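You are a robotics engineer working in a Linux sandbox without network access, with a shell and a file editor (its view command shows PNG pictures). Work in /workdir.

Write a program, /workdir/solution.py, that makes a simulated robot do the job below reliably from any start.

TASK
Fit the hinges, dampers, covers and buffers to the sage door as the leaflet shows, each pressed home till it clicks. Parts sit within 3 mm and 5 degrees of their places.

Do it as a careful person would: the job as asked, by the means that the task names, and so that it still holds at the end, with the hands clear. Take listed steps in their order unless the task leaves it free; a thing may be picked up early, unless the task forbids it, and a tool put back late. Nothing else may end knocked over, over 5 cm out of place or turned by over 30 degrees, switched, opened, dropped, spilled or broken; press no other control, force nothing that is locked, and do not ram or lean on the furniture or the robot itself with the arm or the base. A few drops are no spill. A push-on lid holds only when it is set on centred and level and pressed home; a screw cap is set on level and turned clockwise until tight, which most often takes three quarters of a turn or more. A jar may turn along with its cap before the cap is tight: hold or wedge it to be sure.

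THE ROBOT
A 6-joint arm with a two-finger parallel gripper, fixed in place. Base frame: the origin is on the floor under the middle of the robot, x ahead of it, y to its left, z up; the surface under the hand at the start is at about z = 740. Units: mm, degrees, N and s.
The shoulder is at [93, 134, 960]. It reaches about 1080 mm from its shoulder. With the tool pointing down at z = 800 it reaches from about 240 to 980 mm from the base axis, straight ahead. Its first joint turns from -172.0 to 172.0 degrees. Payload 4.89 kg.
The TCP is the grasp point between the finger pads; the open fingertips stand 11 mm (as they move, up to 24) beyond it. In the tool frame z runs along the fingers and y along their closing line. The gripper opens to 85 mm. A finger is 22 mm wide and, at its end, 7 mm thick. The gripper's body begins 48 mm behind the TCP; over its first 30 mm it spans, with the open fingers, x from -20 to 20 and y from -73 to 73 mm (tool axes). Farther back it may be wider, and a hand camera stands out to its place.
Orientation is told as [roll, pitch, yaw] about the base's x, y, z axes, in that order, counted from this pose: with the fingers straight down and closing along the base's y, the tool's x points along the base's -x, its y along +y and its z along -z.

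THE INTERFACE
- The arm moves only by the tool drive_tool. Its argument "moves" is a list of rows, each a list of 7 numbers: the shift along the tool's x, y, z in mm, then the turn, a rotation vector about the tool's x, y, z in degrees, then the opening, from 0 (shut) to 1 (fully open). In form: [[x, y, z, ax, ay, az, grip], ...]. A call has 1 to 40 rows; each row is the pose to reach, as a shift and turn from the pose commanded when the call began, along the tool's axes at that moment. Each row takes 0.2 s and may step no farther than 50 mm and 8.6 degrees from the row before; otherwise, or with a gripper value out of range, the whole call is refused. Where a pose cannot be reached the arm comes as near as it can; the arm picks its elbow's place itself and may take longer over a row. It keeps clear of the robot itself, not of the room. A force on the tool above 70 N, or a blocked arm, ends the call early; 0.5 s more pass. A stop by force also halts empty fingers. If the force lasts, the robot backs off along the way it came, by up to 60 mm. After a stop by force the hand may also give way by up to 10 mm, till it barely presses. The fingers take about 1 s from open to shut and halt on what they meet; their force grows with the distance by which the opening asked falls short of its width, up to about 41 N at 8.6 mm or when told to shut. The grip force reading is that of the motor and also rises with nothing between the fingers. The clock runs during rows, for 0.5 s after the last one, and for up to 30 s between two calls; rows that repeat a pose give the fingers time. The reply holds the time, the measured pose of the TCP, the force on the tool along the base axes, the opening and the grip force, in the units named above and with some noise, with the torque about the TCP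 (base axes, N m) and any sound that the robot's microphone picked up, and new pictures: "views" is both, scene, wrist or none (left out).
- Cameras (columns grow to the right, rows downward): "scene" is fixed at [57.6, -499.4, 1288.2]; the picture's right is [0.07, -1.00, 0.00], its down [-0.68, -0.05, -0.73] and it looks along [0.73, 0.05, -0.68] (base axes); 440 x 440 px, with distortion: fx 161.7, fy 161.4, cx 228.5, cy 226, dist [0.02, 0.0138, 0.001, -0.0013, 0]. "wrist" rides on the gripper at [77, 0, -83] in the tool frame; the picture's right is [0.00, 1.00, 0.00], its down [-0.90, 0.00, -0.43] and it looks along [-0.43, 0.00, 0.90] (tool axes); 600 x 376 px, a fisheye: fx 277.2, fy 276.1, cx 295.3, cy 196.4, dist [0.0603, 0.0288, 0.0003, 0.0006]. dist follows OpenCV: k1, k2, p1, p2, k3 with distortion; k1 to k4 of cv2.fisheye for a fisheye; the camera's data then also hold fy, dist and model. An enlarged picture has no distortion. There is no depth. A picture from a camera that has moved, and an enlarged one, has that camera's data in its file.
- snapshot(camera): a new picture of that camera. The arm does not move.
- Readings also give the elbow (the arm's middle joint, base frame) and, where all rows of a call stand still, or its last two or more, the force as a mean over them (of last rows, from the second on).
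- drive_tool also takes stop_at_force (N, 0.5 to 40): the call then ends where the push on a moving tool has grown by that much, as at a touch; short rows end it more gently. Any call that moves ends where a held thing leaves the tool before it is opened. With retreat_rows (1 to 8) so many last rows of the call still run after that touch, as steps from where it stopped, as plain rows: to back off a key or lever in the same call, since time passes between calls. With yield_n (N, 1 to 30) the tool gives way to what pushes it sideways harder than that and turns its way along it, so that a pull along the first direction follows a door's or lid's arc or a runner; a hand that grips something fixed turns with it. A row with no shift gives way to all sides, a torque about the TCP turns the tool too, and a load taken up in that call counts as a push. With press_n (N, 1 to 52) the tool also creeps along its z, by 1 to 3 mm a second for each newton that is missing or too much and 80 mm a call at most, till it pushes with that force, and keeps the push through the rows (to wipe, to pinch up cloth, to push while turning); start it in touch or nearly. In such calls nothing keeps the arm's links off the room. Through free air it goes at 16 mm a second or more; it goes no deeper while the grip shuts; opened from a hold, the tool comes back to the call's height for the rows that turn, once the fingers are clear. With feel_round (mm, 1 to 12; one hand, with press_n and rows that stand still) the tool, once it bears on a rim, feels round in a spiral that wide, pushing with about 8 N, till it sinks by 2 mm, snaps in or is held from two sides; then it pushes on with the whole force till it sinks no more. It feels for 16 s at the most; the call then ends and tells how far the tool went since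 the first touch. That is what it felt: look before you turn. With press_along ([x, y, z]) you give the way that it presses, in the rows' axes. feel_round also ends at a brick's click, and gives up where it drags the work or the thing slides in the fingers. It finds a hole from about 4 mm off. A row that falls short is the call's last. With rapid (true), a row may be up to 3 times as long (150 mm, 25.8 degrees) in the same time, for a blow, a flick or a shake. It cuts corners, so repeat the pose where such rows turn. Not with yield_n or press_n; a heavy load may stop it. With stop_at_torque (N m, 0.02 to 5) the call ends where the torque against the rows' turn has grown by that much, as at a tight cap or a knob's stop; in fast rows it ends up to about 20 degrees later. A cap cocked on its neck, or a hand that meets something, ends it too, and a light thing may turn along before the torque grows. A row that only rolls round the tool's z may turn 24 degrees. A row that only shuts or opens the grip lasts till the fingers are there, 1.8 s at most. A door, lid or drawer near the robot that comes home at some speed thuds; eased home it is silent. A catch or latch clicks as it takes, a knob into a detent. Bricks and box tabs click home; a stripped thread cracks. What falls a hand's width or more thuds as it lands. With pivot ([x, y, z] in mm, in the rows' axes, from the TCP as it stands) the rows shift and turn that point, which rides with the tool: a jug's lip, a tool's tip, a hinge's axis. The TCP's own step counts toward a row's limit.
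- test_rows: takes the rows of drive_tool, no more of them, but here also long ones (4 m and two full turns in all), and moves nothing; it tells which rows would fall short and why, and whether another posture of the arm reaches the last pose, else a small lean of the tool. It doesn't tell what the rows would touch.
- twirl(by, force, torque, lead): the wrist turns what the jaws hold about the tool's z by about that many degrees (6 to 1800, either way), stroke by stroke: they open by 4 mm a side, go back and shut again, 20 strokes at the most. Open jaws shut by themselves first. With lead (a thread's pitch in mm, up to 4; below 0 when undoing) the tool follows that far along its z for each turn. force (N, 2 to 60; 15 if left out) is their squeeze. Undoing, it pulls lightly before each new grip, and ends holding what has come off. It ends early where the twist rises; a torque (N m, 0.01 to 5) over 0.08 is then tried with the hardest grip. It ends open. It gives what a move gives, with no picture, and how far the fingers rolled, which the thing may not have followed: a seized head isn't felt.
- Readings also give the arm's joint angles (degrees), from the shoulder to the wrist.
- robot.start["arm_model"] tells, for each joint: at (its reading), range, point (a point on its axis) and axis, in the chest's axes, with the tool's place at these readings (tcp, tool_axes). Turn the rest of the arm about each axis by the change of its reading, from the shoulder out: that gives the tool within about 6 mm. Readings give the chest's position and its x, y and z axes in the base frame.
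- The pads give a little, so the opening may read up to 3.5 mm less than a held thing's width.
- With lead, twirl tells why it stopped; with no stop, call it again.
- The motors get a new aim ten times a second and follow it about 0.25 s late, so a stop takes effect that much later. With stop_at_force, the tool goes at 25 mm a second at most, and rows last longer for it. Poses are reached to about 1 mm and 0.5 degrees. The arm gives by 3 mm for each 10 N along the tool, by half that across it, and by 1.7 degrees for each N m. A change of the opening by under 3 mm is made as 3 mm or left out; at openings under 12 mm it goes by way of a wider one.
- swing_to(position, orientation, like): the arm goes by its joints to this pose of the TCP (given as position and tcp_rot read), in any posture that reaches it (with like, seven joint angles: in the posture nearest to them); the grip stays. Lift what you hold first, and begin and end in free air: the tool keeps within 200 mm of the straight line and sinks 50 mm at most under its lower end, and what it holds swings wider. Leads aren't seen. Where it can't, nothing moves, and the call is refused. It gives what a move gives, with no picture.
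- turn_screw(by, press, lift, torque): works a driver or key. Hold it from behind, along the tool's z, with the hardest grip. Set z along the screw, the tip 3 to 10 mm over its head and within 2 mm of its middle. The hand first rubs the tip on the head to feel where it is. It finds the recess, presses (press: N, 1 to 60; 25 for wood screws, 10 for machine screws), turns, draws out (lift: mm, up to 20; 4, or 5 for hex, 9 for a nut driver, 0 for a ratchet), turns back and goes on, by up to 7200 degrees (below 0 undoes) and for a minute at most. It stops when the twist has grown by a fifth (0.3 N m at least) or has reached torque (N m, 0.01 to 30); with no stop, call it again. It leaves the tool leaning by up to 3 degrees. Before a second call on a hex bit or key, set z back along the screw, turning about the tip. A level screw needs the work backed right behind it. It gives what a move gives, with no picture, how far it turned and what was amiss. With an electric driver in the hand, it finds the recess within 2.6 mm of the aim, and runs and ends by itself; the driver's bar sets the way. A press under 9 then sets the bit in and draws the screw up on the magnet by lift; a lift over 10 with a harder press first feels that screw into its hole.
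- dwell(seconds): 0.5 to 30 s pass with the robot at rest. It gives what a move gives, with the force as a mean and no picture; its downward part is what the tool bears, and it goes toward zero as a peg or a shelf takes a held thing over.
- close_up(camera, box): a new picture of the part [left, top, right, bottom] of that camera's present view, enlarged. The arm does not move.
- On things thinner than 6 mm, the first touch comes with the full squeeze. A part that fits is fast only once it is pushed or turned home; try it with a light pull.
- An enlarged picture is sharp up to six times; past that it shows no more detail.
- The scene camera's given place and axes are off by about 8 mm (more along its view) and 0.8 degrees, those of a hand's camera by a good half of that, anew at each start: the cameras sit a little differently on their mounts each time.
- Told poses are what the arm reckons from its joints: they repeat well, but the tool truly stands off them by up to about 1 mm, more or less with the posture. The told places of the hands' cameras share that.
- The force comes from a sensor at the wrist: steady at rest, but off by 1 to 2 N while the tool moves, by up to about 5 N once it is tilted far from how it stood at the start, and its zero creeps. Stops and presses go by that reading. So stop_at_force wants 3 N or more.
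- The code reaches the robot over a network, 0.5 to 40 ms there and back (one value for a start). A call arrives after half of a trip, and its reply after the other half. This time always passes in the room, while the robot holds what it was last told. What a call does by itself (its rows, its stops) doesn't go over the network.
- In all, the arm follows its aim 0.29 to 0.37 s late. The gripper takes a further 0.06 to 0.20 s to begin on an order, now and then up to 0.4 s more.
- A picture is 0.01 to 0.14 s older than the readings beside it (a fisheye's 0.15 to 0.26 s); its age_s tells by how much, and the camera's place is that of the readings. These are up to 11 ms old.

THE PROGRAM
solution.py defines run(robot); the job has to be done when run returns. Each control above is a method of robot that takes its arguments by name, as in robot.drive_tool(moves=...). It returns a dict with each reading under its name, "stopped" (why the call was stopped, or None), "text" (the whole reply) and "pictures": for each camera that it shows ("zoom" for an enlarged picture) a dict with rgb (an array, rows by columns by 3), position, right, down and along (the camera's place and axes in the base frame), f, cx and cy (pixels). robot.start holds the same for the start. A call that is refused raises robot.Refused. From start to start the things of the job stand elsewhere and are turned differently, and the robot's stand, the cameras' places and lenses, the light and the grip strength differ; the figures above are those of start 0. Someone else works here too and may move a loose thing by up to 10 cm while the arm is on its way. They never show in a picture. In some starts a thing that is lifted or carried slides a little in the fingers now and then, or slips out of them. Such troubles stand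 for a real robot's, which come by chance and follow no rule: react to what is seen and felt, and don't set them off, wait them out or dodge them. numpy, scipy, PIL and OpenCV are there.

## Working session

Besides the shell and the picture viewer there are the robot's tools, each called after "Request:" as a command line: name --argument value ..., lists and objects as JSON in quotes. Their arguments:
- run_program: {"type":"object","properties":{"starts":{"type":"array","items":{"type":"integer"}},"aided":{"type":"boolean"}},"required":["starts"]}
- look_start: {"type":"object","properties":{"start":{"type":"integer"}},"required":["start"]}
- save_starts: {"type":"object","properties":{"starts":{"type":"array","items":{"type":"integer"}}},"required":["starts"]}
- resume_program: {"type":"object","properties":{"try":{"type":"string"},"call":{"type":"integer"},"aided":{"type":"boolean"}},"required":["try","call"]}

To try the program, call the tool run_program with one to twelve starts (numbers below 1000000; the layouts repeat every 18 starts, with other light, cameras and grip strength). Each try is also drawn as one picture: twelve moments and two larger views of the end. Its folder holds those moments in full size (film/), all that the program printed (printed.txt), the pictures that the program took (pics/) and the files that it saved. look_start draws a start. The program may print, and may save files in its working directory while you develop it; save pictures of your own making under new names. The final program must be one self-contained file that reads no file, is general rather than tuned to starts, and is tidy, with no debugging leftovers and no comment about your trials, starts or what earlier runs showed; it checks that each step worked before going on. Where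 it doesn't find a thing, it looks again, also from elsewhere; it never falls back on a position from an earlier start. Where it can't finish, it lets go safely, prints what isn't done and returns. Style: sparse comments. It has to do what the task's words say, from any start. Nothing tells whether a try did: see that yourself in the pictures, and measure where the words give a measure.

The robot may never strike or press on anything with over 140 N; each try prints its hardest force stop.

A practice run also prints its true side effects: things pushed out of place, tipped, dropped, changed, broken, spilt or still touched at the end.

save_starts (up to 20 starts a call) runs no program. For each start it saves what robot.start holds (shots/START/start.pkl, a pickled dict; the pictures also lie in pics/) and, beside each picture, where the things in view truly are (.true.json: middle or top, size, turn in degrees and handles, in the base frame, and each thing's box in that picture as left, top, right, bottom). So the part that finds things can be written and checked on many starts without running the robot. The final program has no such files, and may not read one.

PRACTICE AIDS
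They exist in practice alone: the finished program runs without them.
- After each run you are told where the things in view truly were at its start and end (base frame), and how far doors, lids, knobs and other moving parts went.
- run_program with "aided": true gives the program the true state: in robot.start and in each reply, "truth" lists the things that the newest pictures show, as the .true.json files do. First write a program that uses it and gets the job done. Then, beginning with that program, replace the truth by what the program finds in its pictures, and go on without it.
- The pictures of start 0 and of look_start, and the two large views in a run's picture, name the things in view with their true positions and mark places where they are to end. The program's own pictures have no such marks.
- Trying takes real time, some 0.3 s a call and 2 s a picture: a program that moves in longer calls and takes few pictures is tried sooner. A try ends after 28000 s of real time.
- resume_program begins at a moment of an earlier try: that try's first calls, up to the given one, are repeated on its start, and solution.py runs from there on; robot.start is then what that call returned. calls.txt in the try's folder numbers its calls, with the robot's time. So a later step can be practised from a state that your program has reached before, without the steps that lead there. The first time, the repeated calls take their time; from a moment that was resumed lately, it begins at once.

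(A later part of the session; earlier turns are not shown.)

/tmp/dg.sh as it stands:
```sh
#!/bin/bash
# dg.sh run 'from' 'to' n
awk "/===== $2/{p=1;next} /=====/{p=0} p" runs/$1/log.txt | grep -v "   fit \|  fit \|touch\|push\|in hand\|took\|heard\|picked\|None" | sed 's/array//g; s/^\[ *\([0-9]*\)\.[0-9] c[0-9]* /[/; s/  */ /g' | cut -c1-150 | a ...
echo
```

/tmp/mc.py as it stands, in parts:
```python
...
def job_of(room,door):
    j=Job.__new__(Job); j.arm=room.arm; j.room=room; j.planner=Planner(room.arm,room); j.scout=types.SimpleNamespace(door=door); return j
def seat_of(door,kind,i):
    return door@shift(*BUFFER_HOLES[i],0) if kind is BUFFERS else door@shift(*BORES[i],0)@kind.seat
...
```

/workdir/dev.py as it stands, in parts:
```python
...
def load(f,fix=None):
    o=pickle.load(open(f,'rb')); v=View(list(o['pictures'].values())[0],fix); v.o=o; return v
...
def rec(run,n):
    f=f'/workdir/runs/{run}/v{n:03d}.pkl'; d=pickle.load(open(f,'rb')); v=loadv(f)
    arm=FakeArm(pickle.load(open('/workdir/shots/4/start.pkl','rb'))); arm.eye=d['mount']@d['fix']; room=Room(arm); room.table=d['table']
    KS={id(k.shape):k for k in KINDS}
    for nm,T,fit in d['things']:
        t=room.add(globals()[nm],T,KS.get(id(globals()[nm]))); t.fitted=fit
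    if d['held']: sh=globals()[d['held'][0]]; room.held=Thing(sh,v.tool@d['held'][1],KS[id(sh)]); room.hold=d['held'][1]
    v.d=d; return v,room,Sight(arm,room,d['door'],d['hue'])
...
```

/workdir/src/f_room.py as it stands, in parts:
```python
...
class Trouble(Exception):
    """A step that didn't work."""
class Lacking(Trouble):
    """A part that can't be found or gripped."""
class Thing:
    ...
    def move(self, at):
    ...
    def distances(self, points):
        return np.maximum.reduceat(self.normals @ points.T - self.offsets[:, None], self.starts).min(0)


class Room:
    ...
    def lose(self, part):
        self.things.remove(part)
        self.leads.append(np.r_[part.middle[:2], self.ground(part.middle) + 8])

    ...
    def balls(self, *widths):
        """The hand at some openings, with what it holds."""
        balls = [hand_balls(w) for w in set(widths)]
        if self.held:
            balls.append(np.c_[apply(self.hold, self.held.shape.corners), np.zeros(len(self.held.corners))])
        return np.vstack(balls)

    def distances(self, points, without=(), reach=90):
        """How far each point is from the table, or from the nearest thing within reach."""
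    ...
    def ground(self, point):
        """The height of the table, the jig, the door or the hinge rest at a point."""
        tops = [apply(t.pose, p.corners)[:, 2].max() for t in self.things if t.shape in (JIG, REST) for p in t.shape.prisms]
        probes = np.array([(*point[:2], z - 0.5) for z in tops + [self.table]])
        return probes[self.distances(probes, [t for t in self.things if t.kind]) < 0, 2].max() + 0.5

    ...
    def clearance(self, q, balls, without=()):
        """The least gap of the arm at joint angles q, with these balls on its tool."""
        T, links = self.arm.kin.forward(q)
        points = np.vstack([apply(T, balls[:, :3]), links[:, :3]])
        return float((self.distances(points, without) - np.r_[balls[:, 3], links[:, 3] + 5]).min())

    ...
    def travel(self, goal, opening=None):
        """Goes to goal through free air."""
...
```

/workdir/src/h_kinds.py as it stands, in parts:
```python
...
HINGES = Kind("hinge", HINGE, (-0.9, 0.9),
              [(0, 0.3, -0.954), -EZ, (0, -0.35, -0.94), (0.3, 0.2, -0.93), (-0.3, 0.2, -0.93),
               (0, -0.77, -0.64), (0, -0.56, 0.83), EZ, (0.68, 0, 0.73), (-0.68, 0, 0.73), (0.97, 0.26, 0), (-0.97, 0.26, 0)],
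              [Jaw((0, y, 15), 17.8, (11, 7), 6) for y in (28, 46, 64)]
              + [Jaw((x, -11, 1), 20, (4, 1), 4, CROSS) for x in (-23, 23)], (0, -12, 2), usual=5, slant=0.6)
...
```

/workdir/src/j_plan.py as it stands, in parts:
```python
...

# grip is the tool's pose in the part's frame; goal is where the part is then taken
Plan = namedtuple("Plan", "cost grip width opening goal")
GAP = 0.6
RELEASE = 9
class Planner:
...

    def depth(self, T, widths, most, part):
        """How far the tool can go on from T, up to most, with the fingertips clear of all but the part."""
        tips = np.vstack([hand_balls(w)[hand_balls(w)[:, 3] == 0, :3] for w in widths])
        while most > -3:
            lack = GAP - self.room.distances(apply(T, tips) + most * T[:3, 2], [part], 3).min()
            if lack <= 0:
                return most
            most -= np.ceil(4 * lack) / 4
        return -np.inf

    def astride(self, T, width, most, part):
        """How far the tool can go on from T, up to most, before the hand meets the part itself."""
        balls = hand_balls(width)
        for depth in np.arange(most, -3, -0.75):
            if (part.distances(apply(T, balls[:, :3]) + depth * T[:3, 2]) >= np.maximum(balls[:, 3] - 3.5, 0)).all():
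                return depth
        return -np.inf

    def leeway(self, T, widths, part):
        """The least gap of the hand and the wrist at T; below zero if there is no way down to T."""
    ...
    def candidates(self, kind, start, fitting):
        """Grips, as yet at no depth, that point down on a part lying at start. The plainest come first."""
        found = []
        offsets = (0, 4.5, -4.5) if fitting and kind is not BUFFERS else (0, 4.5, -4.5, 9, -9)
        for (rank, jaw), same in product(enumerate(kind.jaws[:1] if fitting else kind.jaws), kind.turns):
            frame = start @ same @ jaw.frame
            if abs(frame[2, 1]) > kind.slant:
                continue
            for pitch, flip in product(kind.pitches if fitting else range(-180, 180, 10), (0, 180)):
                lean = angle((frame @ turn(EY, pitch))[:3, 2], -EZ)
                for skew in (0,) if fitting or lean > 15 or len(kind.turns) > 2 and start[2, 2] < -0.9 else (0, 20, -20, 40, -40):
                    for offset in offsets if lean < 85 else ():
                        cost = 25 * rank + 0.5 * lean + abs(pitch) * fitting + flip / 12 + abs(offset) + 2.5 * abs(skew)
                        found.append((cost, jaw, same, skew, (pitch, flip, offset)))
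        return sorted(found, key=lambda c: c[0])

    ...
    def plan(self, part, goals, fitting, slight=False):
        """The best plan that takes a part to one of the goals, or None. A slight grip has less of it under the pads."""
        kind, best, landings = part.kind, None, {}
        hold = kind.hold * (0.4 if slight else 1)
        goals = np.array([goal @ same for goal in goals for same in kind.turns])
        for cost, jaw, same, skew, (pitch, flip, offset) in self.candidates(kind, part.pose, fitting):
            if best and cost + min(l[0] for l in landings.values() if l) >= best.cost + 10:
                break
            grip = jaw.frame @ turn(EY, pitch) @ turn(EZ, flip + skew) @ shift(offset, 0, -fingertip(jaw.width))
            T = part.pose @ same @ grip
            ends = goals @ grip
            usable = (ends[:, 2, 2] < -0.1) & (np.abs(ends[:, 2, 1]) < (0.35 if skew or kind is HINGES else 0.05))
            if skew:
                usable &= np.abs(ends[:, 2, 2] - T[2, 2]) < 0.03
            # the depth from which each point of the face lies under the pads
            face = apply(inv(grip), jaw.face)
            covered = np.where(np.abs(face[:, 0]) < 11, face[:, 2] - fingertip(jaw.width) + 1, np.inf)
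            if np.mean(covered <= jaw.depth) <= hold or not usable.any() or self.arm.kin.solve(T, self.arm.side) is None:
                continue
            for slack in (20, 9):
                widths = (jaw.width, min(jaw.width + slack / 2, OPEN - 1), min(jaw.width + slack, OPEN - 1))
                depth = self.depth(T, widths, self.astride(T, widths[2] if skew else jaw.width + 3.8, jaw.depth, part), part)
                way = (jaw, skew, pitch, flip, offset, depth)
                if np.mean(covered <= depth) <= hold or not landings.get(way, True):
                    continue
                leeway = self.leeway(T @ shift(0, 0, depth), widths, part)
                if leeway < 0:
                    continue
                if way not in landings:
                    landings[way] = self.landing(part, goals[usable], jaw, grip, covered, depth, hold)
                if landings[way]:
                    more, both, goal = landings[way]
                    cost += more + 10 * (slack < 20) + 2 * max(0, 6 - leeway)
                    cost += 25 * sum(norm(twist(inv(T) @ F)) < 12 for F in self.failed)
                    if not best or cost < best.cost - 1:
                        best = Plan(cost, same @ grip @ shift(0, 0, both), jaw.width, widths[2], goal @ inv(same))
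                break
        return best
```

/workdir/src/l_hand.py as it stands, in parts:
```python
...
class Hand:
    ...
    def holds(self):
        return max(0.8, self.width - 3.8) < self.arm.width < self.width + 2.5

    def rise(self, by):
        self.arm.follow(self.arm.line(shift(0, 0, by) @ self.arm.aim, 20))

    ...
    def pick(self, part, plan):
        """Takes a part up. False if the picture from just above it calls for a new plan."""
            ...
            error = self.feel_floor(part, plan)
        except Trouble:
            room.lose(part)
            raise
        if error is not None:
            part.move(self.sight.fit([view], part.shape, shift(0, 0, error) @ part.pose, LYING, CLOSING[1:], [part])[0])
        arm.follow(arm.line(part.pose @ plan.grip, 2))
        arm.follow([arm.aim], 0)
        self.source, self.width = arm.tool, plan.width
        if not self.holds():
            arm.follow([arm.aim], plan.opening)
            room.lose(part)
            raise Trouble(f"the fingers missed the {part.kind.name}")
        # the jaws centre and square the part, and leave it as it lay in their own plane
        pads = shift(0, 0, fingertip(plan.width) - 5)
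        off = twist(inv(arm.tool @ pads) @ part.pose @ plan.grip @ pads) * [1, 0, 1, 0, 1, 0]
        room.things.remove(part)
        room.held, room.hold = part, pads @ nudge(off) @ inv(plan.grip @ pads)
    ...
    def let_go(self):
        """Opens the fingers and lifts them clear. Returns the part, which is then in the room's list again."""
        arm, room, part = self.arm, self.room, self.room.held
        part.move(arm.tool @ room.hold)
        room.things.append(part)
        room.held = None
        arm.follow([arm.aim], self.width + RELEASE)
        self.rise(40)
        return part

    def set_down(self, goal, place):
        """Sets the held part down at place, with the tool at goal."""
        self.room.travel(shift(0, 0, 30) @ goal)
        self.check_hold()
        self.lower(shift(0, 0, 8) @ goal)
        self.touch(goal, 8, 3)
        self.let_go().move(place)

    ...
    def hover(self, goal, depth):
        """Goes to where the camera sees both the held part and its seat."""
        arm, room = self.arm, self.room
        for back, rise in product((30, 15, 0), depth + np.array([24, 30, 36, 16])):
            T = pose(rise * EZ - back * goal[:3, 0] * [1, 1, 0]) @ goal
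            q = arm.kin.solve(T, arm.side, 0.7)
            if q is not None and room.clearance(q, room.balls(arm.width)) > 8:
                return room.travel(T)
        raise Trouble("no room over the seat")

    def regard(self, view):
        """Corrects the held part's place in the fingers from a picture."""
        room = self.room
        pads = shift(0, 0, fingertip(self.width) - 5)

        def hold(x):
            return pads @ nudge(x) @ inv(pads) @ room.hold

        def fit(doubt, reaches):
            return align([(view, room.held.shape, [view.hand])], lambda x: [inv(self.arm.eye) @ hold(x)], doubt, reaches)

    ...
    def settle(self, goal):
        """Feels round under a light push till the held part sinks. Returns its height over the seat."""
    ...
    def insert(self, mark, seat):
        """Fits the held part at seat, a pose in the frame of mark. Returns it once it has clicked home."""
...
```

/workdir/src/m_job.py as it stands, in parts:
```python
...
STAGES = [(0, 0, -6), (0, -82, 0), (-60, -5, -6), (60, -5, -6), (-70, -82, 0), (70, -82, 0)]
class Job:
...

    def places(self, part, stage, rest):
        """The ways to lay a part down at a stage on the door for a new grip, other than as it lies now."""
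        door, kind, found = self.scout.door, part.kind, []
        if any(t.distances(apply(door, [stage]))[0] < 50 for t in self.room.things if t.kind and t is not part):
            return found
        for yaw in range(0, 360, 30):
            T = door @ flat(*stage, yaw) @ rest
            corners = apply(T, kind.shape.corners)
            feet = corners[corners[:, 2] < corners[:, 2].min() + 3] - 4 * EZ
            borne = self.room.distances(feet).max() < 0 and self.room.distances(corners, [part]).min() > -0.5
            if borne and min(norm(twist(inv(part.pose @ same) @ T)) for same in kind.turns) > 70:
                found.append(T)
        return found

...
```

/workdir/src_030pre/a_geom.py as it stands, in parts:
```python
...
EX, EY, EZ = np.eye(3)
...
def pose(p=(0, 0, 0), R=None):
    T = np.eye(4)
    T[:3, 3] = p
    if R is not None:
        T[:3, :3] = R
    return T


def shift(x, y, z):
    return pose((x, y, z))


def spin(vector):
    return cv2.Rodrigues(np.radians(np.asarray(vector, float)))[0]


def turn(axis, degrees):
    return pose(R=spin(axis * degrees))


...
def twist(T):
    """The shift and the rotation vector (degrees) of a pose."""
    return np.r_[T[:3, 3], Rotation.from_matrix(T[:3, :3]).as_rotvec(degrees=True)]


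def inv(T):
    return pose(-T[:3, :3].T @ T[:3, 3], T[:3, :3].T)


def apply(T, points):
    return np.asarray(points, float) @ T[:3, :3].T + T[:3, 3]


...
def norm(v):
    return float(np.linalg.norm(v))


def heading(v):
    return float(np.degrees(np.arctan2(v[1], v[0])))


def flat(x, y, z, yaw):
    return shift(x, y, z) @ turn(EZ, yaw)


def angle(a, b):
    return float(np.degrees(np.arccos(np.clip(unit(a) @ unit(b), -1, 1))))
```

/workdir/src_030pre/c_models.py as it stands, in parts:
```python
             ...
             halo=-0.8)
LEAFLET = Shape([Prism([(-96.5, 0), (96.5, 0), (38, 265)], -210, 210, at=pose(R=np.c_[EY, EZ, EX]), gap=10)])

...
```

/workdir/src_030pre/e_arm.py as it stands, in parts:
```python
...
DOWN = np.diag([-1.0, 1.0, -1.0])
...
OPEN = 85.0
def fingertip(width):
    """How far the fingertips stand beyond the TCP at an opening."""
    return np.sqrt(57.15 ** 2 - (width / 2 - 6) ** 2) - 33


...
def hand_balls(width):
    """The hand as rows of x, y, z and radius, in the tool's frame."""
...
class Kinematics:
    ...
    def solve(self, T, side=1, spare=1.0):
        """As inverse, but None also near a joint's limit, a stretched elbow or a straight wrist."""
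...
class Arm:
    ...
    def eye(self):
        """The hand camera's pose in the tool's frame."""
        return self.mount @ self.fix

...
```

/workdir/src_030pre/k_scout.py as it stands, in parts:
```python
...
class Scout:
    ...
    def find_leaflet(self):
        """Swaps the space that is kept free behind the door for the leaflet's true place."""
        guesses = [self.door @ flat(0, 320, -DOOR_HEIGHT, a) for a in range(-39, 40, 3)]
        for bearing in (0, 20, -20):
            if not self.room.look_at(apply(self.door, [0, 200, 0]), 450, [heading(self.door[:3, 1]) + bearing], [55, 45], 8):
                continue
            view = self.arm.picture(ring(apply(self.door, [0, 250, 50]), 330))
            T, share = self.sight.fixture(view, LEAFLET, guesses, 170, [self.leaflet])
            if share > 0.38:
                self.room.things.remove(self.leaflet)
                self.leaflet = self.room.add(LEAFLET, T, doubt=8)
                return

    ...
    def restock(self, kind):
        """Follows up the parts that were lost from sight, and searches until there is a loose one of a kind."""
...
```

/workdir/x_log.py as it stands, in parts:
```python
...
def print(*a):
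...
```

```bash
cd /workdir && /tmp/dg.sh 030_start128 'right hinge' 16; /tmp/dg.sh 030_start128 'left cup' 22; /tmp/dg.sh 030_start128 'right cup' 30;  /tmp/dg.sh 030_start128 'left arm' 8; /tmp/dg.sh 030_start128 'right arm' 8; cat show2.py
```

```text
[v33] pick hinge [-185.3 160.4 -25.4] cost 73 w 17.8 open 27 lean 25/23 [ 0. 9.49 23.06]
[v34] !!! right hinge: something is in the way
[v34] inspect [-184.9 160.5 -29. ]
[v36] identify [-184. 146.9 -29. ] 1512 50 -0.37 -> ('hinge', ([-186.5, 159.2, -25.4]), ([ 0.34, 0.39, -0.86])) 0.77 4.6s
[v36] pick hinge [-186.5 159.2 -25.4] cost 75 w 17.8 open 27 lean 32/33 [ 0. 14.15 26.62]
[v37] inspect [-187.3 159. -29. ]
[v39] identify [-177.2 166.6 -29. ] 1598 59 -0.27 -> ('hinge', ([-186.4, 158.9, -25.1]), ([ 0.36, 0.4 , -0.85])) 0.84 5.1s
[v39] pick hinge [-186.4 158.9 -25.1] cost 100 w 17.8 open 27 lean 25/23 [ 0. 9.49 23.06]
[v40] inspect [-186.8 159.3 -29. ]
[v43] identify [-183.9 146.4 -29. ] 1564 51 -0.26 -> ('hinge', ([-187. , 158.8, -24.9]), ([ 0.34, 0.39, -0.85])) 0.82 3.3s
[v43] pick hinge [-187. 158.8 -24.9] cost 100 w 17.8 open 27 lean 32/33 [ 0. 14.15 26.62]
[v44] inspect [-188. 158.6 -29. ]
[v46] identify [-184.2 146.6 -29. ] 1545 50 -0.23 -> ('hinge', ([-187.2, 158.7, -25.3]), ([ 0.37, 0.39, -0.84])) 0.81 3.7s
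[v46] pick hinge [-187.2 158.7 -25.3] cost 112 w 17.8 open 27 lean 41/43 [-0. 16.85 31.83]
[v47] set down [ 0. 3.4 35.5]
[v47] pick hinge [0. 0. 7.6] cost 44 w 17.8 open 38 lean 17/0 [ 0. 28. 33.08]

[v50] pick cup cover [414.9 119.2 -41.8] cost 27 w 67.6 open 84 lean 0/0 [ 0. 0. 14.63]
[v51] DROP cup cover at [-110.1 102.7 45.9] row 19
[v51] !!! left cup cover: the arm was stopped on its way
[v51] inspect [-109.5 103.3 8. ]
[v53] identify [-266.3 147.2 -38. ] 1040 34 -0.82 -> ('cup cover', ([-270.4, 147.4, -42.1]), ([0., 0., 1.])) 1.22 1.4s
[v53] pick cup cover [ 403.7 -101.4 -42.3] cost 27 w 67.6 open 84 lean 0/0 [ 0. 0. 14.63]
[v55] !!! left cup cover: something is in the way
[v55] set down [ 402.3 -101. -28.6]
[v55] inspect [ 402.6 -101.6 -38. ]
[v57] identify [ 399.7 -100. -38. ] 1394 34 -0.82 -> ('cup cover', ([ 403.6, -100.8, -42.1]), ([-0., 0., -1.])) 1.18 1.8s
[v57] pick cup cover [ 403.6 -100.8 -42.1] cost 52 w 67.6 open 84 lean 0/0 [ 0. 0. 14.63]
[v59] set down [ 403.1 -100.1 -28.5]
[v59] inspect [ 403.5 -101. -38. ]
[v61] identify [ 402.3 -105.5 -38. ] 1367 34 -0.96 -> ('cup cover', ([ 403.1, -101.2, -42.1]), ([-0., 0., -1.])) 1.3 1.8s
[v61] pick cup cover [ 403.1 -101.2 -42.1] cost 61 w 67.6 open 84 lean 10/10 [ 0. -7.28 15.85]
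[v62] !!! left cup cover: the arm fell short
[v62] set down [ 396. -105.2 -27.4]
[v62] inspect [ 402.5 -101.5 -38. ]
[v64] identify [ 405.9 -107.2 -38. ] 1308 32 -0.89 -> ('cup cover', ([ 403.8, -102.1, -42.3]), ([-0., 0., -1.])) 1.06 1.9s
[v64] pick cup cover [ 403.8 -102.1 -42.3] cost 62 w 67.6 open 84 lean 10/10 [ 0. 7.32 16.1 ]
[v66] set down [409.8 -99.1 -26.9]
[v66] inspect [ 403.6 -102.7 -38. ]

[v117] inspect [ 0.1 -81.6 8. ]
[v119] identify [ -2. -79.1 8. ] 596 37 -0.83 -> ('cup cover', ([ 0.7, -78.8, 16.2]), ([-0.04, 0.97, 0.23])) 1.07 1.7s
[v119] pick cup cover [275. 9.1 -42.2] cost 108 w 67.6 open 84 lean 30/60 [ 0. 9.82 -16.5 ]
[v120] set down [17. 0. 14.9]
[v120] DROP cup cover at [91. 11.7 79.8] row 13
[v120] !!! right cup cover: the arm was stopped on its way
[v120] inspect [77.6 8.2 2. ]
[v122] identify [94.3 20.4 2. ] 1523 39 -0.84 -> ('cup cover', ([91.6, 16.8, 0.7]), ([-0.01, -0.04, 1. ])) 1.36 1.3s
[v122] pick cup cover [91.6 16.8 0.7] cost 50 w 22.6 open 43 lean 2/0 [ 0. -0. -20.6]
[v123] set down [ 0. 0. 19.1]
[v123] pick cup cover [ 0. 0. -2.] cost 104 w 67.6 open 84 lean 40/50 [ 0. 8.85 -17.05]
[v124] pick cup cover [-0.1 7.7 -1.9] cost 104 w 67.6 open 84 lean 40/50 [ 0. 8.85 -17.05]
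[v125] set down [ 8.8 15.2 13.9]
[v125] pick cup cover [0. 0. 5.1] cost 100 w 67.6 open 84 lean 40/50 [ 0. 12.15 16.57]
[v126] !!! right cup cover: the cup cover isn't where it was
[v126] inspect [0. 0. 2.]
[v128] identify [-0. 1.8 2. ] 840 38 -1.03 -> ('cup cover', ([2. , 3.5, 5.2]), ([-0.04, 0.98, 0.17])) 0.87 2.8s
[v128] pick cup cover [2. 3.5 5.2] cost 30 w 67.6 open 84 lean 2/10 [ 0. -13.92 -1.95]
[v129] pick cup cover [0.9 3.1 7.7] cost 31 w 67.6 open 84 lean 4/10 [ 0. -13.92 -1.95]
[v130] set down [ 0. -2.5 19. ]
[v130] pick cup cover [0. 0. 5.1] cost 27 w 67.6 open 84 lean 0/0 [ 0. -14.13 0.5 ]
[v133] identify [-1.9 16.1 2. ] 1478 35 -1.07 -> ('cup cover', ([ 1.4, 16.6, 1.4]), ([ 0.01, -0.02, 1. ])) 1.13 3.7s
[v133] pick cup cover [ 0.7 -78.8 16.2] cost 108 w 67.6 open 84 lean 53/50 [ -0. -12.15 16.57]
[v134] pick cup cover [ 1.4 16.6 1.4] cost 104 w 67.6 open 84 lean 41/50 [ 0. -11.82 -13.58]
[v135] set down [ 7. 12.2 16.9]
[v135] pick cup cover [ 0.3 -81.9 18.1] cost 106 w 67.6 open 84 lean 48/50 [ -0. -12.15 16.57]
[v136] pick cup cover [ 0.3 -81. 17.3] cost 109 w 67.6 open 84 lean 55/50 [ -0. -12.15 16.57]
[v137] set down [ -0. -69.9 20.1]
[v137] !!! right cup cover: something is in the way
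[v137] inspect [ 0.6 -82.1 8. ]

[v300] pick arm cover [ 311. -113.1 -40.3] cost 37 w 23.4 open 43 lean 0/0 [ 0. 0. 17.87]
[v301] DROP arm cover at [ 14.4 160. 82.1] row 11
[v301] !!! left arm cover: the arm was stopped on its way
[v301] inspect [ 14.2 159.3 -29. ]
[v303] identify [-41.9 169.6 -29. ] 224 12 -1.65 -> ('arm cover', ([-47.3, 175.9, -32.1]), ([-0.85, -0.01, 0.53])) 1.15 11.5s
[v304] inspect [119.3 27. 8. ]
[v307] identify [118. 38.7 8. ] 553 59 -0.92 -> ('cup cover', ([111.1, 69.4, 3.9]), ([ 0., -0., -1.])) 0.89 4.8s
[v308] survey 0

[v318] !!! right arm cover: no arm cover to be had
[v318] inspect [-47.3 175.9 -38. ]
[v320] identify [-41.5 169.7 -29. ] 228 12 -1.75 -> ('arm cover', ([-47.6, 176.1, -33.5]), ([-0.85, -0.01, 0.53])) 1.13 11.5s
[v321] inspect [120. 40.1 2. ]
[v323] identify [120.4 32.7 8. ] 582 65 -0.9 -> ('cup cover', ([111. , 69.6, 3.9]), ([-0., -0., -1.])) 0.92 5.1s
[v324] identify [111.2 60.8 8. ] 301 34 -1.1 -> ('cup cover', ([110.9, 69.6, 4.1]), ([ 0., -0., -1.])) 1.07 1.5s
[v324] inspect [-47.6 176.1 -38. ]
[v326] identify [-50.7 165.4 -29. ] 175 12 -1.9 -> ('arm cover', ([-47.4, 176.3, -33.1]), ([-0.86, 0. , 0.51])) 1.13 10.5s

# show2.py run:n ...  crops round the believed part nearest the middle (or the held one), gamma-lifted
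exec(open('/workdir/dev.py').read())
ims=[];lab=[]
for a in sys.argv[1:]:
    run,n=a.split(':'); v,room,S=rec(run,int(n)); sp=S.spots(v); loose=[t for t in room.things if t.kind and not t.fitted]
    room.things=[t for t in room.things if not (t.kind and not t.fitted)]
    if room.held: p=room.held.middle
    else:
        sp=[s for s in S.spots(v) if s.area>90]; p=min(sp,key=lambda s:norm(s.uv-v.size/2)).point if sp else v.onto(v.size/2,room.table)[0]
    c=v.project(p)[0]; h=int(48*v.f[0]/norm(p-v.pose[:3,3]))
    im=cv2.getRectSubPix(v.rgb[...,::-1].copy(),(2*h,2*h),tuple(map(float,c)))
    ims.append((255*(im/255.)**0.6).astype(np.uint8)[::-1,::-1]); lab.append(a[4:])
grid(ims,min(5,len(ims)),'view/out.png',size=380,labels=lab)
```

```bash
cd /workdir && python3 - <<'EOF'
exec(open('dev.py').read())
for r in sorted(glob.glob('runs/0[23][09]_start*')):
    if not os.path.exists(r+'/log.txt'): continue
    tr=None; L=None
    for f in sorted(glob.glob(r+'/v0[0-3]*.pkl')):
        d=pickle.load(open(f,'rb'))
        for o in d['truth'] or []:
            if o['name']=='hinge leaflet': tr=o
        for nm,T,_ in d['things']:
            if nm=='LEAFLET': L=T
    if tr and L is not None: print(r[5:],apply(inv(L),tr['centre']),round(tr['yaw']-heading(L[:3,0]),1),tr.get('size'),apply(inv(d['door']),L[:3,3]))
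EOF
python3 show2.py 030_start123:113 030_start123:114 030_start123:116 030_start123:117 030_start123:87 030_start124:62 030_start126:48 030_start128:303 030_start127:21 030_start128:36
```

```text
029_start110 [  1.35  -2.01 132.93] -0.0 [420.0, 193.0, 265.0] [ 53.96 274.69 -46.  ]
029_start120 [  0.25  -5.05 132.53] 0.5 [420.0, 193.0, 265.0] [  0.4  338.72 -46.  ]
029_start121 [ -1.43  -3.18 132.74] 0.4 [420.0, 193.0, 265.0] [-65.67 325.33 -46.  ]
029_start122 [ -2.12  -2.71 133.83] 0.1 [420.0, 193.0, 265.0] [-25.34 341.56 -46.  ]
030_start123 [ -1.21  -2.62 132.93] 0.5 [420.0, 193.0, 265.0] [-93.23 312.98 -46.  ]
030_start124 [ -1.33  -3.78 133.13] 0.4 [420.0, 193.0, 265.0] [-38.58 302.8  -46.  ]
030_start125 [ -0.01  -3.87 132.93] -0.5 [420.0, 193.0, 265.0] [-52.11 352.22 -46.  ]
030_start126 [  0.76  -2.92 133.74] 0.3 [420.0, 193.0, 265.0] [111.79 311.83 -46.  ]
030_start127 [  0.88  -1.69 133.53] -0.3 [420.0, 193.0, 265.0] [-15.86 319.61 -46.  ]
030_start128 [ -0.1   -1.97 132.24] 0.3 [420.0, 193.0, 265.0] [ 54.13 273.37 -46.01]
```

View /workdir/view/out.png

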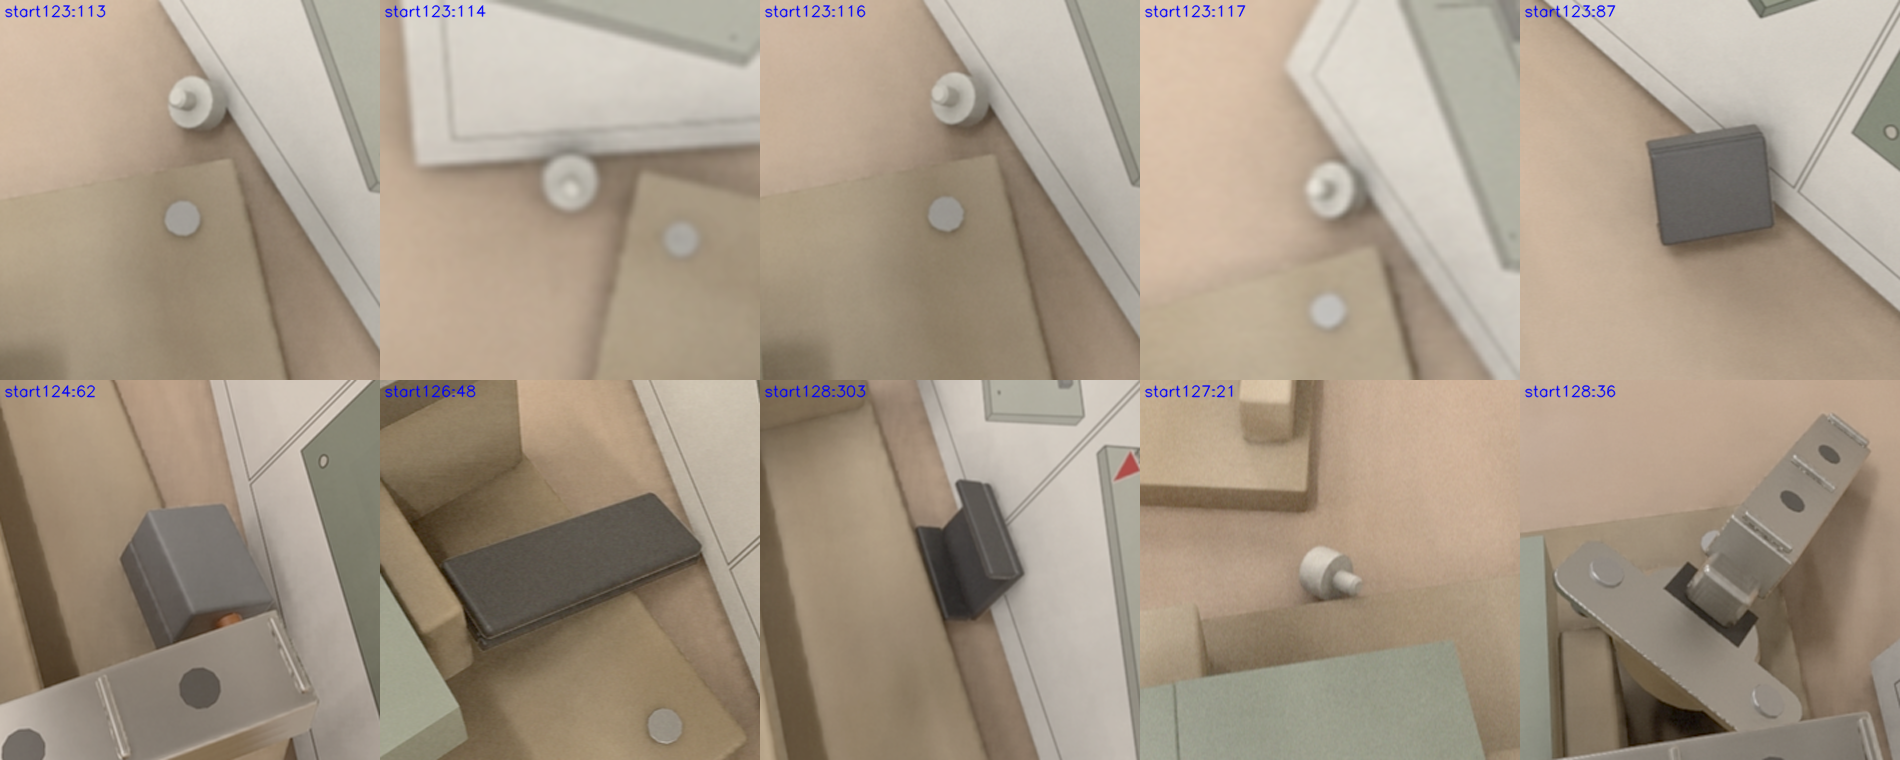

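```bash
cd /workdir && grep -B3 -A6 "held thing left" runs/02[4-9]_*/log.txt runs/030*/log.txt | grep -E "STOP|identify.*\(|picked" | sed 's/array//g; s/  */ /g; s/; the commanded.*//; s/runs.//; s/.log.txt//' | cut -c1-160 | head -50
```

```text
026_start5-[ 77.3 c54 v22] picked True width 18.0 29.1 [-0.1 0. -0.02 0. 0.15 0. ]
026_start5:[ 80.2 c55 v22] STOP stopped in row 11: the held thing left the tool
026_start5-[ 86.2 c60 v23] identify [-253.3 -10.2 -26. ] 2519 56 -0.21 -> ('hinge', ([-269. , -4.4, -22.9]), ([-0. , 0.3 , -0.95])) 0.9 2.7s
026_start5-[ 99.0 c67 v24] picked True width 18.0 28.5 [0.2 0. 0.06 0. 0.01 0. ]
027_start102-[ 362.9 c231 v46] picked True width 23.6 41.9 [ 0.09 0. 0. 0. -0.11 0. ]
027_start102:[ 367.7 c232 v46] STOP stopped in row 20: the held thing left the tool
027_start105-[ 81.4 c52 v21] picked True width 17.9 32.4 [ 0.16 0. 0.14 0. -0.3 0. ]
027_start105:[ 83.0 c53 v21] STOP stopped in row 5: the held thing left the tool
027_start105-[ 92.0 c60 v23] identify [-304.9 -175.6 -38. ] 2715 60 0.23 -> ('hinge', ([-302.4, -179.4, -33.1]), ([-0. , 0.31, -0.95])) 0.88 2.6s
027_start105-[ 107.7 c68 v24] picked True width 17.9 32.0 [ 0.39 0. -0.15 0. 0.08 0. ]
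027_start105-[ 226.4 c138 v33] picked True width 68.0 30.4 [-0.22 0. 0.15 0. 0.29 0. ]
027_start105:[ 228.6 c139 v33] STOP stopped in row 8: the held thing left the tool
027_start105-[ 235.6 c144 v34] identify [306.4 77.7 -38. ] 1286 32 -0.87 -> ('cup cover', ([307.6, 82.6, -42. ]), ([ 0., -0., -1.])) 1.06 0.7s
027_start105-[ 480.4 c291 v54] picked True width 12.3 32.0 [-0.15 0. -0.1 0. -0. 0. ]
027_start105:[ 486.2 c292 v54] STOP stopped in row 27: the held thing left the tool
027_start105-[ 492.0 c297 v55] identify [-19.5 -10.6 2. ] 129 9 0.23 -> ('buffer', ([-19.3, -8.3, 0.2]), ([1., 0., 0.])) 1.04 0.5s
027_start111-[ 381.0 c241 v51] picked True width 12.5 25.0 [-0.17 0. 0.04 0. -0.1 0. ]
027_start111:[ 382.9 c242 v51] STOP stopped in row 7: the held thing left the tool
027_start111-[ 394.3 c253 v55] identify [-381.5 -248.8 -38. ] 152 8 -0.09 -> ('buffer', ([-381.5, -248.7, -39.8]), ([ 1., -0., 0.])) 1.0 0.4s
027_start111-[ 434.1 c276 v57] picked True width 12.5 29.2 [-0.1 0. -0.34 0. 0. 0. ]
027_start111:[ 435.6 c277 v57] STOP stopped in row 4: the held thing left the tool
027_start111-[ 441.9 c282 v58] identify [-39.7 0.5 2. ] 123 8 0.07 -> ('buffer', ([-39.7, 0.7, 0.2]), ([ 1., -0., -0.])) 0.86 0.4s
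029_start110:[ 361.9 c210 v45] STOP stopped in row 2: the held thing left the tool
029_start110-[ 367.1 c213 v45] picked True width 67.8 26.6 [0.07 0. 0.32 0. 0.09 0. ]
029_start122-[ 490.2 c282 v61] picked True width 23.7 30.9 [ 0.47 0. 0.12 0. -0.3 0. ]
029_start122:[ 494.6 c283 v61] STOP stopped in row 19: the held thing left the tool
029_start122-[ 500.5 c288 v62] identify [ 50.8 203. -38. ] 866 21 -0.47 -> ('damper', ([ 53.1, 201.3, -34.4]), ([ 1., -0., 0.])) 0.92 3.8s
029_start122-[ 508.1 c291 v63] identify [368.8 -30.6 -38. ] 826 21 -0.38 -> ('damper', ([368. , -28.8, -34.4]), ([-1., 0., 0.])) 0.98 3.5s
029_start122-[1391.5 c814 v298] picked True width 23.7 30.4 [ 0.42 0. 0.11 0. -0.31 0. ]
029_start122:[1394.5 c815 v298] STOP stopped in row 12: the held thing left the tool
029_start122-[1401.4 c820 v299] identify [-10.6 -44.3 2. ] 709 18 -1.09 -> ('arm cover', ([-11.8, -45.2, -2.3]), ([ 0.08, -0.17, -0.98])) 0.73 2.8s
030_start123:[ 448.8 c254 v64] STOP stopped in row 17: the held thing left the tool
030_start123-[ 456.7 c260 v66] identify [332.4 55.9 -38. ] 1299 34 -0.89 -> ('cup cover', ([336.7, 57.3, -42.1]), ([-0., -0., -1.])) 1.37 1.6s
030_start123-[ 783.2 c452 v104] picked True width 12.4 28.9 [-0.13 0. 0.2 -0. 0.5 0. ]
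030_start123:[ 784.8 c453 v104] STOP stopped in row 4: the held thing left the tool
030_start123-[ 793.3 c460 v106] identify [-348.2 185.3 -38. ] 146 7 -0.18 -> ('buffer', ([-348.3, 186.2, -38. ]), ([ 0., -0., 1.])) 1.06 0.3s
030_start123-[ 811.8 c467 v107] picked True width 4.8 25.8 [-0.09 0. 0.82 0. -0.3 0. ]
030_start125-[ 147.2 c69 v29] picked True width 18.0 28.1 [-0.1 0. 0.03 0. 0.23 0. ]
030_start125:[ 152.0 c70 v29] STOP stopped in row 20: the held thing left the tool
030_start125-[ 160.2 c77 v31] identify [-134.8 191.5 -38. ] 2292 60 -0.13 -> ('hinge', ([-128.9, 192.8, -31.3]), ([-0.33, 0.28, -0.9 ])) 0.86 2.7s
030_start125-[ 174.1 c84 v32] picked True width 18.0 27.8 [-0.52 0. -0.13 0. -0.02 0. ]
030_start125:[ 295.9 c154 v44] STOP stopped in row 2: the held thing left the tool
030_start125:[ 296.5 c155 v44] STOP stopped in row 2: the held thing left the tool
030_start125-[ 299.7 c157 v44] picked True width 68.0 27.5 [-1.01 0. -2.22 0. -0.19 0. ]
030_start125:[ 306.0 c158 v44] STOP stopped in row 26: the held thing left the tool
030_start125-[ 316.2 c165 v46] identify [167.1 -19. 8. ] 1352 35 -0.86 -> ('cup cover', ([165.3, -17.3, 4. ]), ([-0., 0., 1.])) 1.36 2.6s
030_start127-[ 257.2 c131 v39] picked True width 20.0 34.8 [-0.41 0. 0.5 -0. 0.06 0. ]
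030_start127:[ 265.4 c134 v39] STOP stopped in row 2: the held thing left the tool
030_start127-[ 281.3 c145 v42] identify [-1.8 10.5 2. ] 3302 84 -0.21 -> ('hinge', ([-4.5, 0.4, 7.4]), ([-0. , 0.31, -0.95])) 0.82 2.6s
030_start127:[2767.0 c1324 v423] STOP stopped in row 3: the held thing left the tool
```

```bash
cd /workdir && python3 - <<'EOF'
def sub(path, old, new):
    s=open(path).read(); assert s.count(old)==1,(path,old,s.count(old)); open(path,'w').write(s.replace(old,new))
P='src/j_plan.py'
sub(P,'''                for skew in (0,) if fitting or lean > 15 or len(kind.turns) > 2 and start[2, 2] < -0.9 else (0, 20, -20, 40, -40):
                    for offset in offsets if lean < 85 else ():
                        cost = 25 * rank + 0.5 * lean + abs(pitch) * fitting + flip / 12 + abs(offset) + 2.5 * abs(skew)
                        found.append((cost, jaw, same, skew, (pitch, flip, offset)))
''','''                for offset in offsets if lean < 85 else ():
                    cost = 25 * rank + 0.5 * lean + abs(pitch) * fitting + flip / 12 + abs(offset)
                    found.append((cost, jaw, same, pitch, flip, offset))
''')
sub(P,"for cost, jaw, same, skew, (pitch, flip, offset) in self.candidates","for cost, jaw, same, pitch, flip, offset in self.candidates")
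sub(P,"turn(EZ, flip + skew)","turn(EZ, flip)")
sub(P,'''(0.35 if skew or kind is HINGES else 0.05))
            if skew:
                usable &= np.abs(ends[:, 2, 2] - T[2, 2]) < 0.03
''','''(0.35 if kind is HINGES else 0.05))
''')
sub(P,"self.astride(T, widths[2] if skew else jaw.width + 3.8, jaw.depth, part), part)","self.astride(T, jaw.width + 3.8, jaw.depth, part), part)")
sub(P,"way = (jaw, skew, pitch, flip, offset, depth)","way = (jaw, pitch, flip, offset, depth)")
sub(P,"                    cost += 25 * sum(norm(twist(inv(T) @ F)) < 12 for F in self.failed)\n","                    cost += self.setbacks(T)\n")
sub(P,'''    def depth(self''','''    def setbacks(self, T):
        return 25 * sum(norm(twist(inv(T) @ F)) < 12 for F in self.failed)

    def depth(self''')
s=open(P).read().rstrip('\n')+'''

    def pinches(self, part):
        """Grips across a part that don't heed its faces, each with its width. The squarest come first."""
        points, found = apply(part.pose, part.shape.table[:, :3]), []
        leans = [np.eye(3)] + [spin(lean * spin(EZ * way) @ EX) for lean in (12, 24, 36) for way in range(0, 360, 45)]
        for lean, yaw, offset in product(leans, range(0, 360, 15), (0, 4, -4, 8, -8)):
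            T = pose(part.middle, lean @ spin(EZ * yaw) @ DOWN) @ shift(offset, 0, 0)
            x, y, z = apply(inv(T), points).T
            across = y[(np.abs(x) < 11) & (z < 3)]
            width = np.ptp(across) + 2 * part.shape.table[:, 13].max()
            askew = min(angle(T[:3, 1], (part.pose @ same @ jaw.frame)[:3, 1] * side)
                        for jaw in part.kind.jaws for same in part.kind.turns[:18] for side in (-1, 1))
            if askew < 42 and width < OPEN - 9:
                T = T @ shift(0, (across.min() + across.max()) / 2, -fingertip(width))
                found.append((askew + 0.5 * angle(T[:3, 2], -EZ) + 1.5 * abs(offset) + self.setbacks(T), width, T))
        return sorted(found, key=lambda pinch: pinch[0])

    def rescue(self, part, stage):
        """A plan that gets a part out of an awkward place to a free one, however it comes to lie there."""
        best = None
        for (cost, width, T), slack in product(self.pinches(part), (14, 7)):
            if best and cost > best.cost:
                break
            widths = (0.8 * width, width, min(width + slack, OPEN - 1))
            depth = self.depth(T, widths, self.astride(T, widths[2], 4, part), part)
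            cost += 100 + 6 * (4 - depth) + 10 * (slack < 14)
            if depth < 0 or best and cost >= best.cost + 100 or self.leeway(T @ shift(0, 0, depth), widths, part) < 0:
                continue
            T = T @ shift(0, 0, depth)
            bottom = np.vstack([part.corners, apply(T, hand_balls(width)[:, :3])])[:, 2].min()
            for yaw in (0, 40, -40, 90, -90, 180):
                carry = flat(*stage + EZ, yaw) @ shift(*-part.middle[:2], -bottom)
                if self.leeway(carry @ T, [width + RELEASE], part) >= 0:
                    best = Plan(cost - 100, inv(part.pose) @ T, width, widths[2], carry @ part.pose)
                    break
        return best


'''
open(P,'w').write(s)
EOF
python3 - <<'EOF'
def sub(path, old, new):
    s=open(path).read(); assert s.count(old)==1,(path,old,s.count(old)); open(path,'w').write(s.replace(old,new))
P='/workdir/src/j_plan.py'
sub(P,"cost += 100 + 6 * (4 - depth)","cost += 6 * (4 - depth)")
sub(P,"cost >= best.cost + 100 or","cost >= best.cost or")
sub(P,"Plan(cost - 100,","Plan(cost,")
sub('/workdir/src/c_models.py',"[(-96.5, 0), (96.5, 0), (38, 265)], -210, 210, at=pose(R=np.c_[EY, EZ, EX]), gap=10)])","[(-96.5, 0), (96.5, 0), (38, 265)], -210, 210, at=pose(R=np.c_[EY, EZ, EX]), gap=10)])")
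EOF
cd /workdir; cat show.py; python3 show.py view/out.png ov 030_start123:12 030_start128:12 2>&1 | tail -3; grep -h fixture runs/030_start12[38]/log.txt
```

```text
# show.py out run:n run:n ...   (raw + believed things)
exec(open('/workdir/dev.py').read())
ims=[];lab=[]
for a in sys.argv[3:]:
    run,n=a.split(':'); v,room,S=rec(run,int(n))
    items=[(t.shape,inv(v.pose)@t.pose,S.screens(v,t.middle,[t])) for t in room.things if t.kind and apply(inv(v.pose),t.middle)[2]>0]
    if room.held: items.append((room.held.shape,inv(v.pose)@room.held.pose,[v.hand]))
    ims.append(v.rgb[::-1,::-1,::-1] if sys.argv[2]=='raw' else overlay(v,items)[::-1,::-1]); lab.append(a)
grid(ims,min(4,len(ims)),f'view/{sys.argv[1]}.png',size=480,labels=lab)
[  32.1 c27 v11] fixture REST [-365.2    2.6  -46.2] 0.83
[  34.9 c29 v12] fixture LEAFLET [-93.2 313.  -46. ] 0.62
[  30.7 c27 v11] fixture REST [-344.6   -6.1  -46.2] 0.9
[  34.6 c29 v12] fixture LEAFLET [ 54.1 273.4 -46. ] 0.69
```

```bash
cd /workdir && python3 - <<'EOF'
def sub(path, old, new):
    s=open(path).read(); assert s.count(old)==1,(path,old,s.count(old)); open(path,'w').write(s.replace(old,new))
sub('src/k_scout.py',"doubt=8)","doubt=4)")
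P='src/j_plan.py'
sub(P,'''# grip is the tool's pose in the part's frame; goal is where the part is then taken
Plan = namedtuple("Plan", "cost grip width opening goal")''','''# grip is the tool's pose in the part's frame; goal is where the part is then taken, to "fit", "turn" or "free" it
Plan = namedtuple("Plan", "cost grip width opening goal purpose")''')
sub(P,"widths[2], goal @ inv(same))","widths[2], goal @ inv(same),\n                                    \"fit\" if fitting else \"turn\")")
sub(P,"carry @ part.pose)","carry @ part.pose, \"free\")")
J='src/m_job.py'
s=open(J).read()
a=s.index('    def places('); b=s.index('    def fit(')
s=s[:a]+'''    def stages(self, part):
        """The places on the door that are free to lay a part down."""
        others = [t for t in self.room.things if t.kind and t is not part]
        return [p for p in apply(self.scout.door, STAGES) if all(t.distances(p[None])[0] > 50 for t in others)]

    def places(self, part, stage, rest):
        """The ways in which a part can lie at a stage on a given side, other than as it lies now."""
        kind, found = part.kind, []
        for yaw in range(0, 360, 30):
            T = flat(*stage, heading(self.scout.door[:3, 0]) + yaw) @ rest
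            corners = apply(T, kind.shape.corners)
            feet = corners[corners[:, 2] < stage[2] + 3] - 4 * EZ
            borne = self.room.distances(feet).max() < 0 and self.room.distances(corners, [part]).min() > -0.5
            if borne and min(norm(twist(inv(part.pose @ same) @ T)) for same in kind.turns) > 70:
                found.append(T)
        return found

    def regrip(self, part):
        """A plan that lays a part down handier: the usual way up, nearer to that, or at least elsewhere."""
        kind, stages = part.kind, self.stages(part)
        now = np.argmin([min(norm((rest @ same)[2, :3] - part.pose[2, :3]) for same in kind.turns) for rest in kind.rests])
        for rest in kind.rests[:1] + kind.rests[kind.usual:now + 1]:
            choices = [places for places in (self.places(part, stage, rest) for stage in stages) if places]
            for slight, places in product((False, True), choices[:2]):
                plan = self.planner.plan(part, places, False, slight)
                if plan:
                    return plan
        return None

    def rescue(self, part):
        stages = [stage for stage in self.stages(part) if norm(stage - part.middle) > 30]
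        return self.planner.rescue(part, stages[0]) if stages else None

    def choose(self, kind, seat):
        """A loose part and the plan for it. One that lies in the way comes first."""
        loose = [t for t in self.room.things if t.kind and not t.fitted]
        near = [t for t in loose if t.distances(apply(seat, kind.shape.corners)).min() < 25]
        for parts, method in product((near, loose), (lambda part: self.planner.plan(part, [seat], True), self.regrip, self.rescue)):
            options = [(part, method(part)) for part in parts if part.kind is kind]
            if any(plan for _, plan in options):
                return min((option for option in options if option[1]), key=lambda option: option[1].cost)
        for part in loose:
            if part.kind is kind or part in near:
                self.room.lose(part)
        raise Lacking(f"no {kind.name} to be had")

    def attempt(self, kind, side):
        """Takes one part up and fits it, or lays it down for a better grip. Returns it if it is fitted."""
        self.scout.restock(kind)
        mark = self.mark(kind, side)
        part, plan = self.choose(kind, mark.pose @ kind.seat)
        grip = part.pose @ plan.grip
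        try:
            if not self.hand.pick(part, plan):
                return None
            if plan.purpose == "fit":
                return self.hand.insert(mark, inv(mark.pose) @ plan.goal)
            self.hand.set_down(plan.goal @ plan.grip, plan.goal)
        except Trouble:
            self.planner.failed.append(grip)
            raise
        if plan.purpose == "free":
            self.room.lose(part)
        return None

'''+s[b:]
open(J,'w').write(s)
H='src/l_hand.py'
sub(H,"self.source, self.width = arm.tool, plan.width\n","self.source, self.width = arm.tool, min(plan.width, arm.width) if plan.purpose == \"free\" else plan.width\n")
sub(H,'''        arm, room, part = self.arm, self.room, self.room.held
        self.rise(30)
        if part and self.holds():
            try:
''','''        arm, room, part = self.arm, self.room, self.room.held
        if not part:
            return self.rise(30)
        if self.holds():
            try:
                self.rise(30)
''')
sub(H,'''        if room.held:
            self.let_go()
        if part:
            room.lose(part)
''','''        if room.held:
            self.let_go()
        room.lose(part)
''')
sub(H,'''            if q is not None and room.clearance(q, room.balls(arm.width)) > 8:
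                return room.travel(T)
        raise Trouble("no room over the seat")
''','''            if q is not None and room.clearance(q, room.balls(arm.width)) > 8:
                break
        else:
            raise Trouble("no room over the seat")
        # parts are carried over the door, not over the gap behind it
        door = self.sight.door
        behind = apply(inv(door), T[:3, 3])[1]
        via = pose(15 * EZ - behind * door[:3, 1]) @ T
        q = arm.kin.solve(via, arm.side, 0.7)
        if behind > 0 and q is not None and room.clearance(q, room.balls(arm.width)) > 8:
            room.travel(via)
        room.travel(T)
''')
EOF
sed -i 's/plan,p,fitting=j.choose(part.kind,seat)/p,plan=j.choose(part.kind,seat); fitting=plan.purpose=="fit"/; s/{.fit. if fitting else .stage.}/{plan.purpose}/; s/t.doubt=8/t.doubt=4/; s/^        part.move(plan.goal)/        part.move(plan.goal if plan.purpose=="turn" else settle(j,part,plan.goal))/' /tmp/mc.py
python3 - <<'EOF'
s=open('/tmp/mc.py').read()
s=s.replace("def chain(","""def settle(j,part,G):
    k=part.kind; R,same=min(((r,s) for r in k.rests for s in k.turns),key=lambda rs:norm((rs[0]@rs[1])[2,:3]-G[2,:3])); R=R@same
    m=apply(G,k.shape.middle); return flat(m[0],m[1],j.room.ground(m),twist(G@inv(R))[5])@R
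def chain(""")
open('/tmp/mc.py','w').write(s)
EOF
cat > /tmp/h1.py <<'EOF'
import sys; A=sys.argv[1:]; sys.argv=['x','none']; __name__='m'
exec(open('/tmp/mc.py').read())
for a in A:
    run,n,x,y=a.split(':'); v,room,S=rec(run,int(n)); door=v.d['door']; j=job_of(room,door)
    for t in room.things:
        if t.shape is LEAFLET: t.doubt=4; t.move(t.pose)
    part=min([t for t in room.things if t.kind and not t.fitted],key=lambda t:norm(apply(inv(door),t.middle)[:2]-[float(x),float(y)]))
    room.things=[t for t in room.things if t is part or not t.kind or t.fitted or t.kind is not part.kind]
    t0=time.time(); r=j.rescue(part)
    print(a,part.kind.name,apply(inv(door),part.middle),-part.pose[2,:3],'rescue',r and (round(r.cost),round(r.width,1),round(angle((part.pose@r.grip)[:3,2],-EZ))),f'{time.time()-t0:.1f}s',chain(j,part,seat_of(door,part.kind,1)),flush=True)
EOF
OMP_NUM_THREADS=1 python3 /tmp/h1.py 030_start123:88:22:233 030_start124:63:68:164 030_start126:49:154:154 030_start128:304:-47:176 030_start127:32:-215:93 030_start127:32:-110:-145 026_start1:24:-216:94 030_start128:34:-185:160
```

```text
030_start123:88:22:233 arm cover [ 22.   233.6  -34.24] [-0.77 -0.01 -0.63] rescue (48, np.float64(32.5), 12) 3.5s (False, ['free[w32.49372923636504 12/12 c48 5s]', 'turn[w27.8 60/30 c109 2s]', 'turn[w23.4 0/0 c24 1s]', 'turn[w23.4 0/0 c24 1s]', 'turn[w23.4 0/0 c24 1s]', 'turn[w23.4 0/0 c24 1s]', 'turn[w23.4 0/0 c24 1s]', 'turn[w23.4 0/0 c24 1s]'])
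030_start124:63:68:164 damper [ 67.87 164.22 -31.58] [ 0.4  -0.   -0.92] rescue None 4.2s (False, ['NONE(5s)'])
030_start126:49:154:154 cup cover [154.23 154.24 -29.79] [ 0.36 -0.12  0.93] rescue None 8.9s (False, ['NONE(8s)'])
030_start128:304:-47:176 arm cover [-47.34 175.86 -32.08] [-0.85 -0.01  0.53] rescue None 2.8s (False, ['NONE(4s)'])
030_start127:32:-215:93 buffer [-215.78   93.14  -37.56] [0.9  0.03 0.43] rescue (39, np.float64(14.8), 12) 7.6s (True, ['free[w14.75126302776896 12/12 c39 10s]', 'fit[w12.3 10/80 c146 0s]'])
030_start127:32:-110:-145 buffer [-109.91 -144.71  -38.07] [0. 0. 1.] rescue (10, np.float64(13.9), 0) 6.1s (True, ['turn[w4.7 30/60 c86 12s]', 'fit[w12.3 10/80 c146 0s]'])
026_start1:24:-216:94 buffer [-216.23   94.49  -39.83] [ 1. -0. -0.] rescue (96, np.float64(16.4), 36) 8.1s (True, ['free[w16.392843425844536 36/36 c96 11s]', 'fit[w12.3 10/80 c146 0s]'])
030_start128:34:-185:160 hinge [-185.27  160.41  -25.41] [ 0.33  0.39 -0.86] rescue (17, np.float64(24.0), 12) 1.1s (True, ['turn[w17.8 25/23 c54 0s]', 'fit[w17.8 17/0 c29 0s]'])
```

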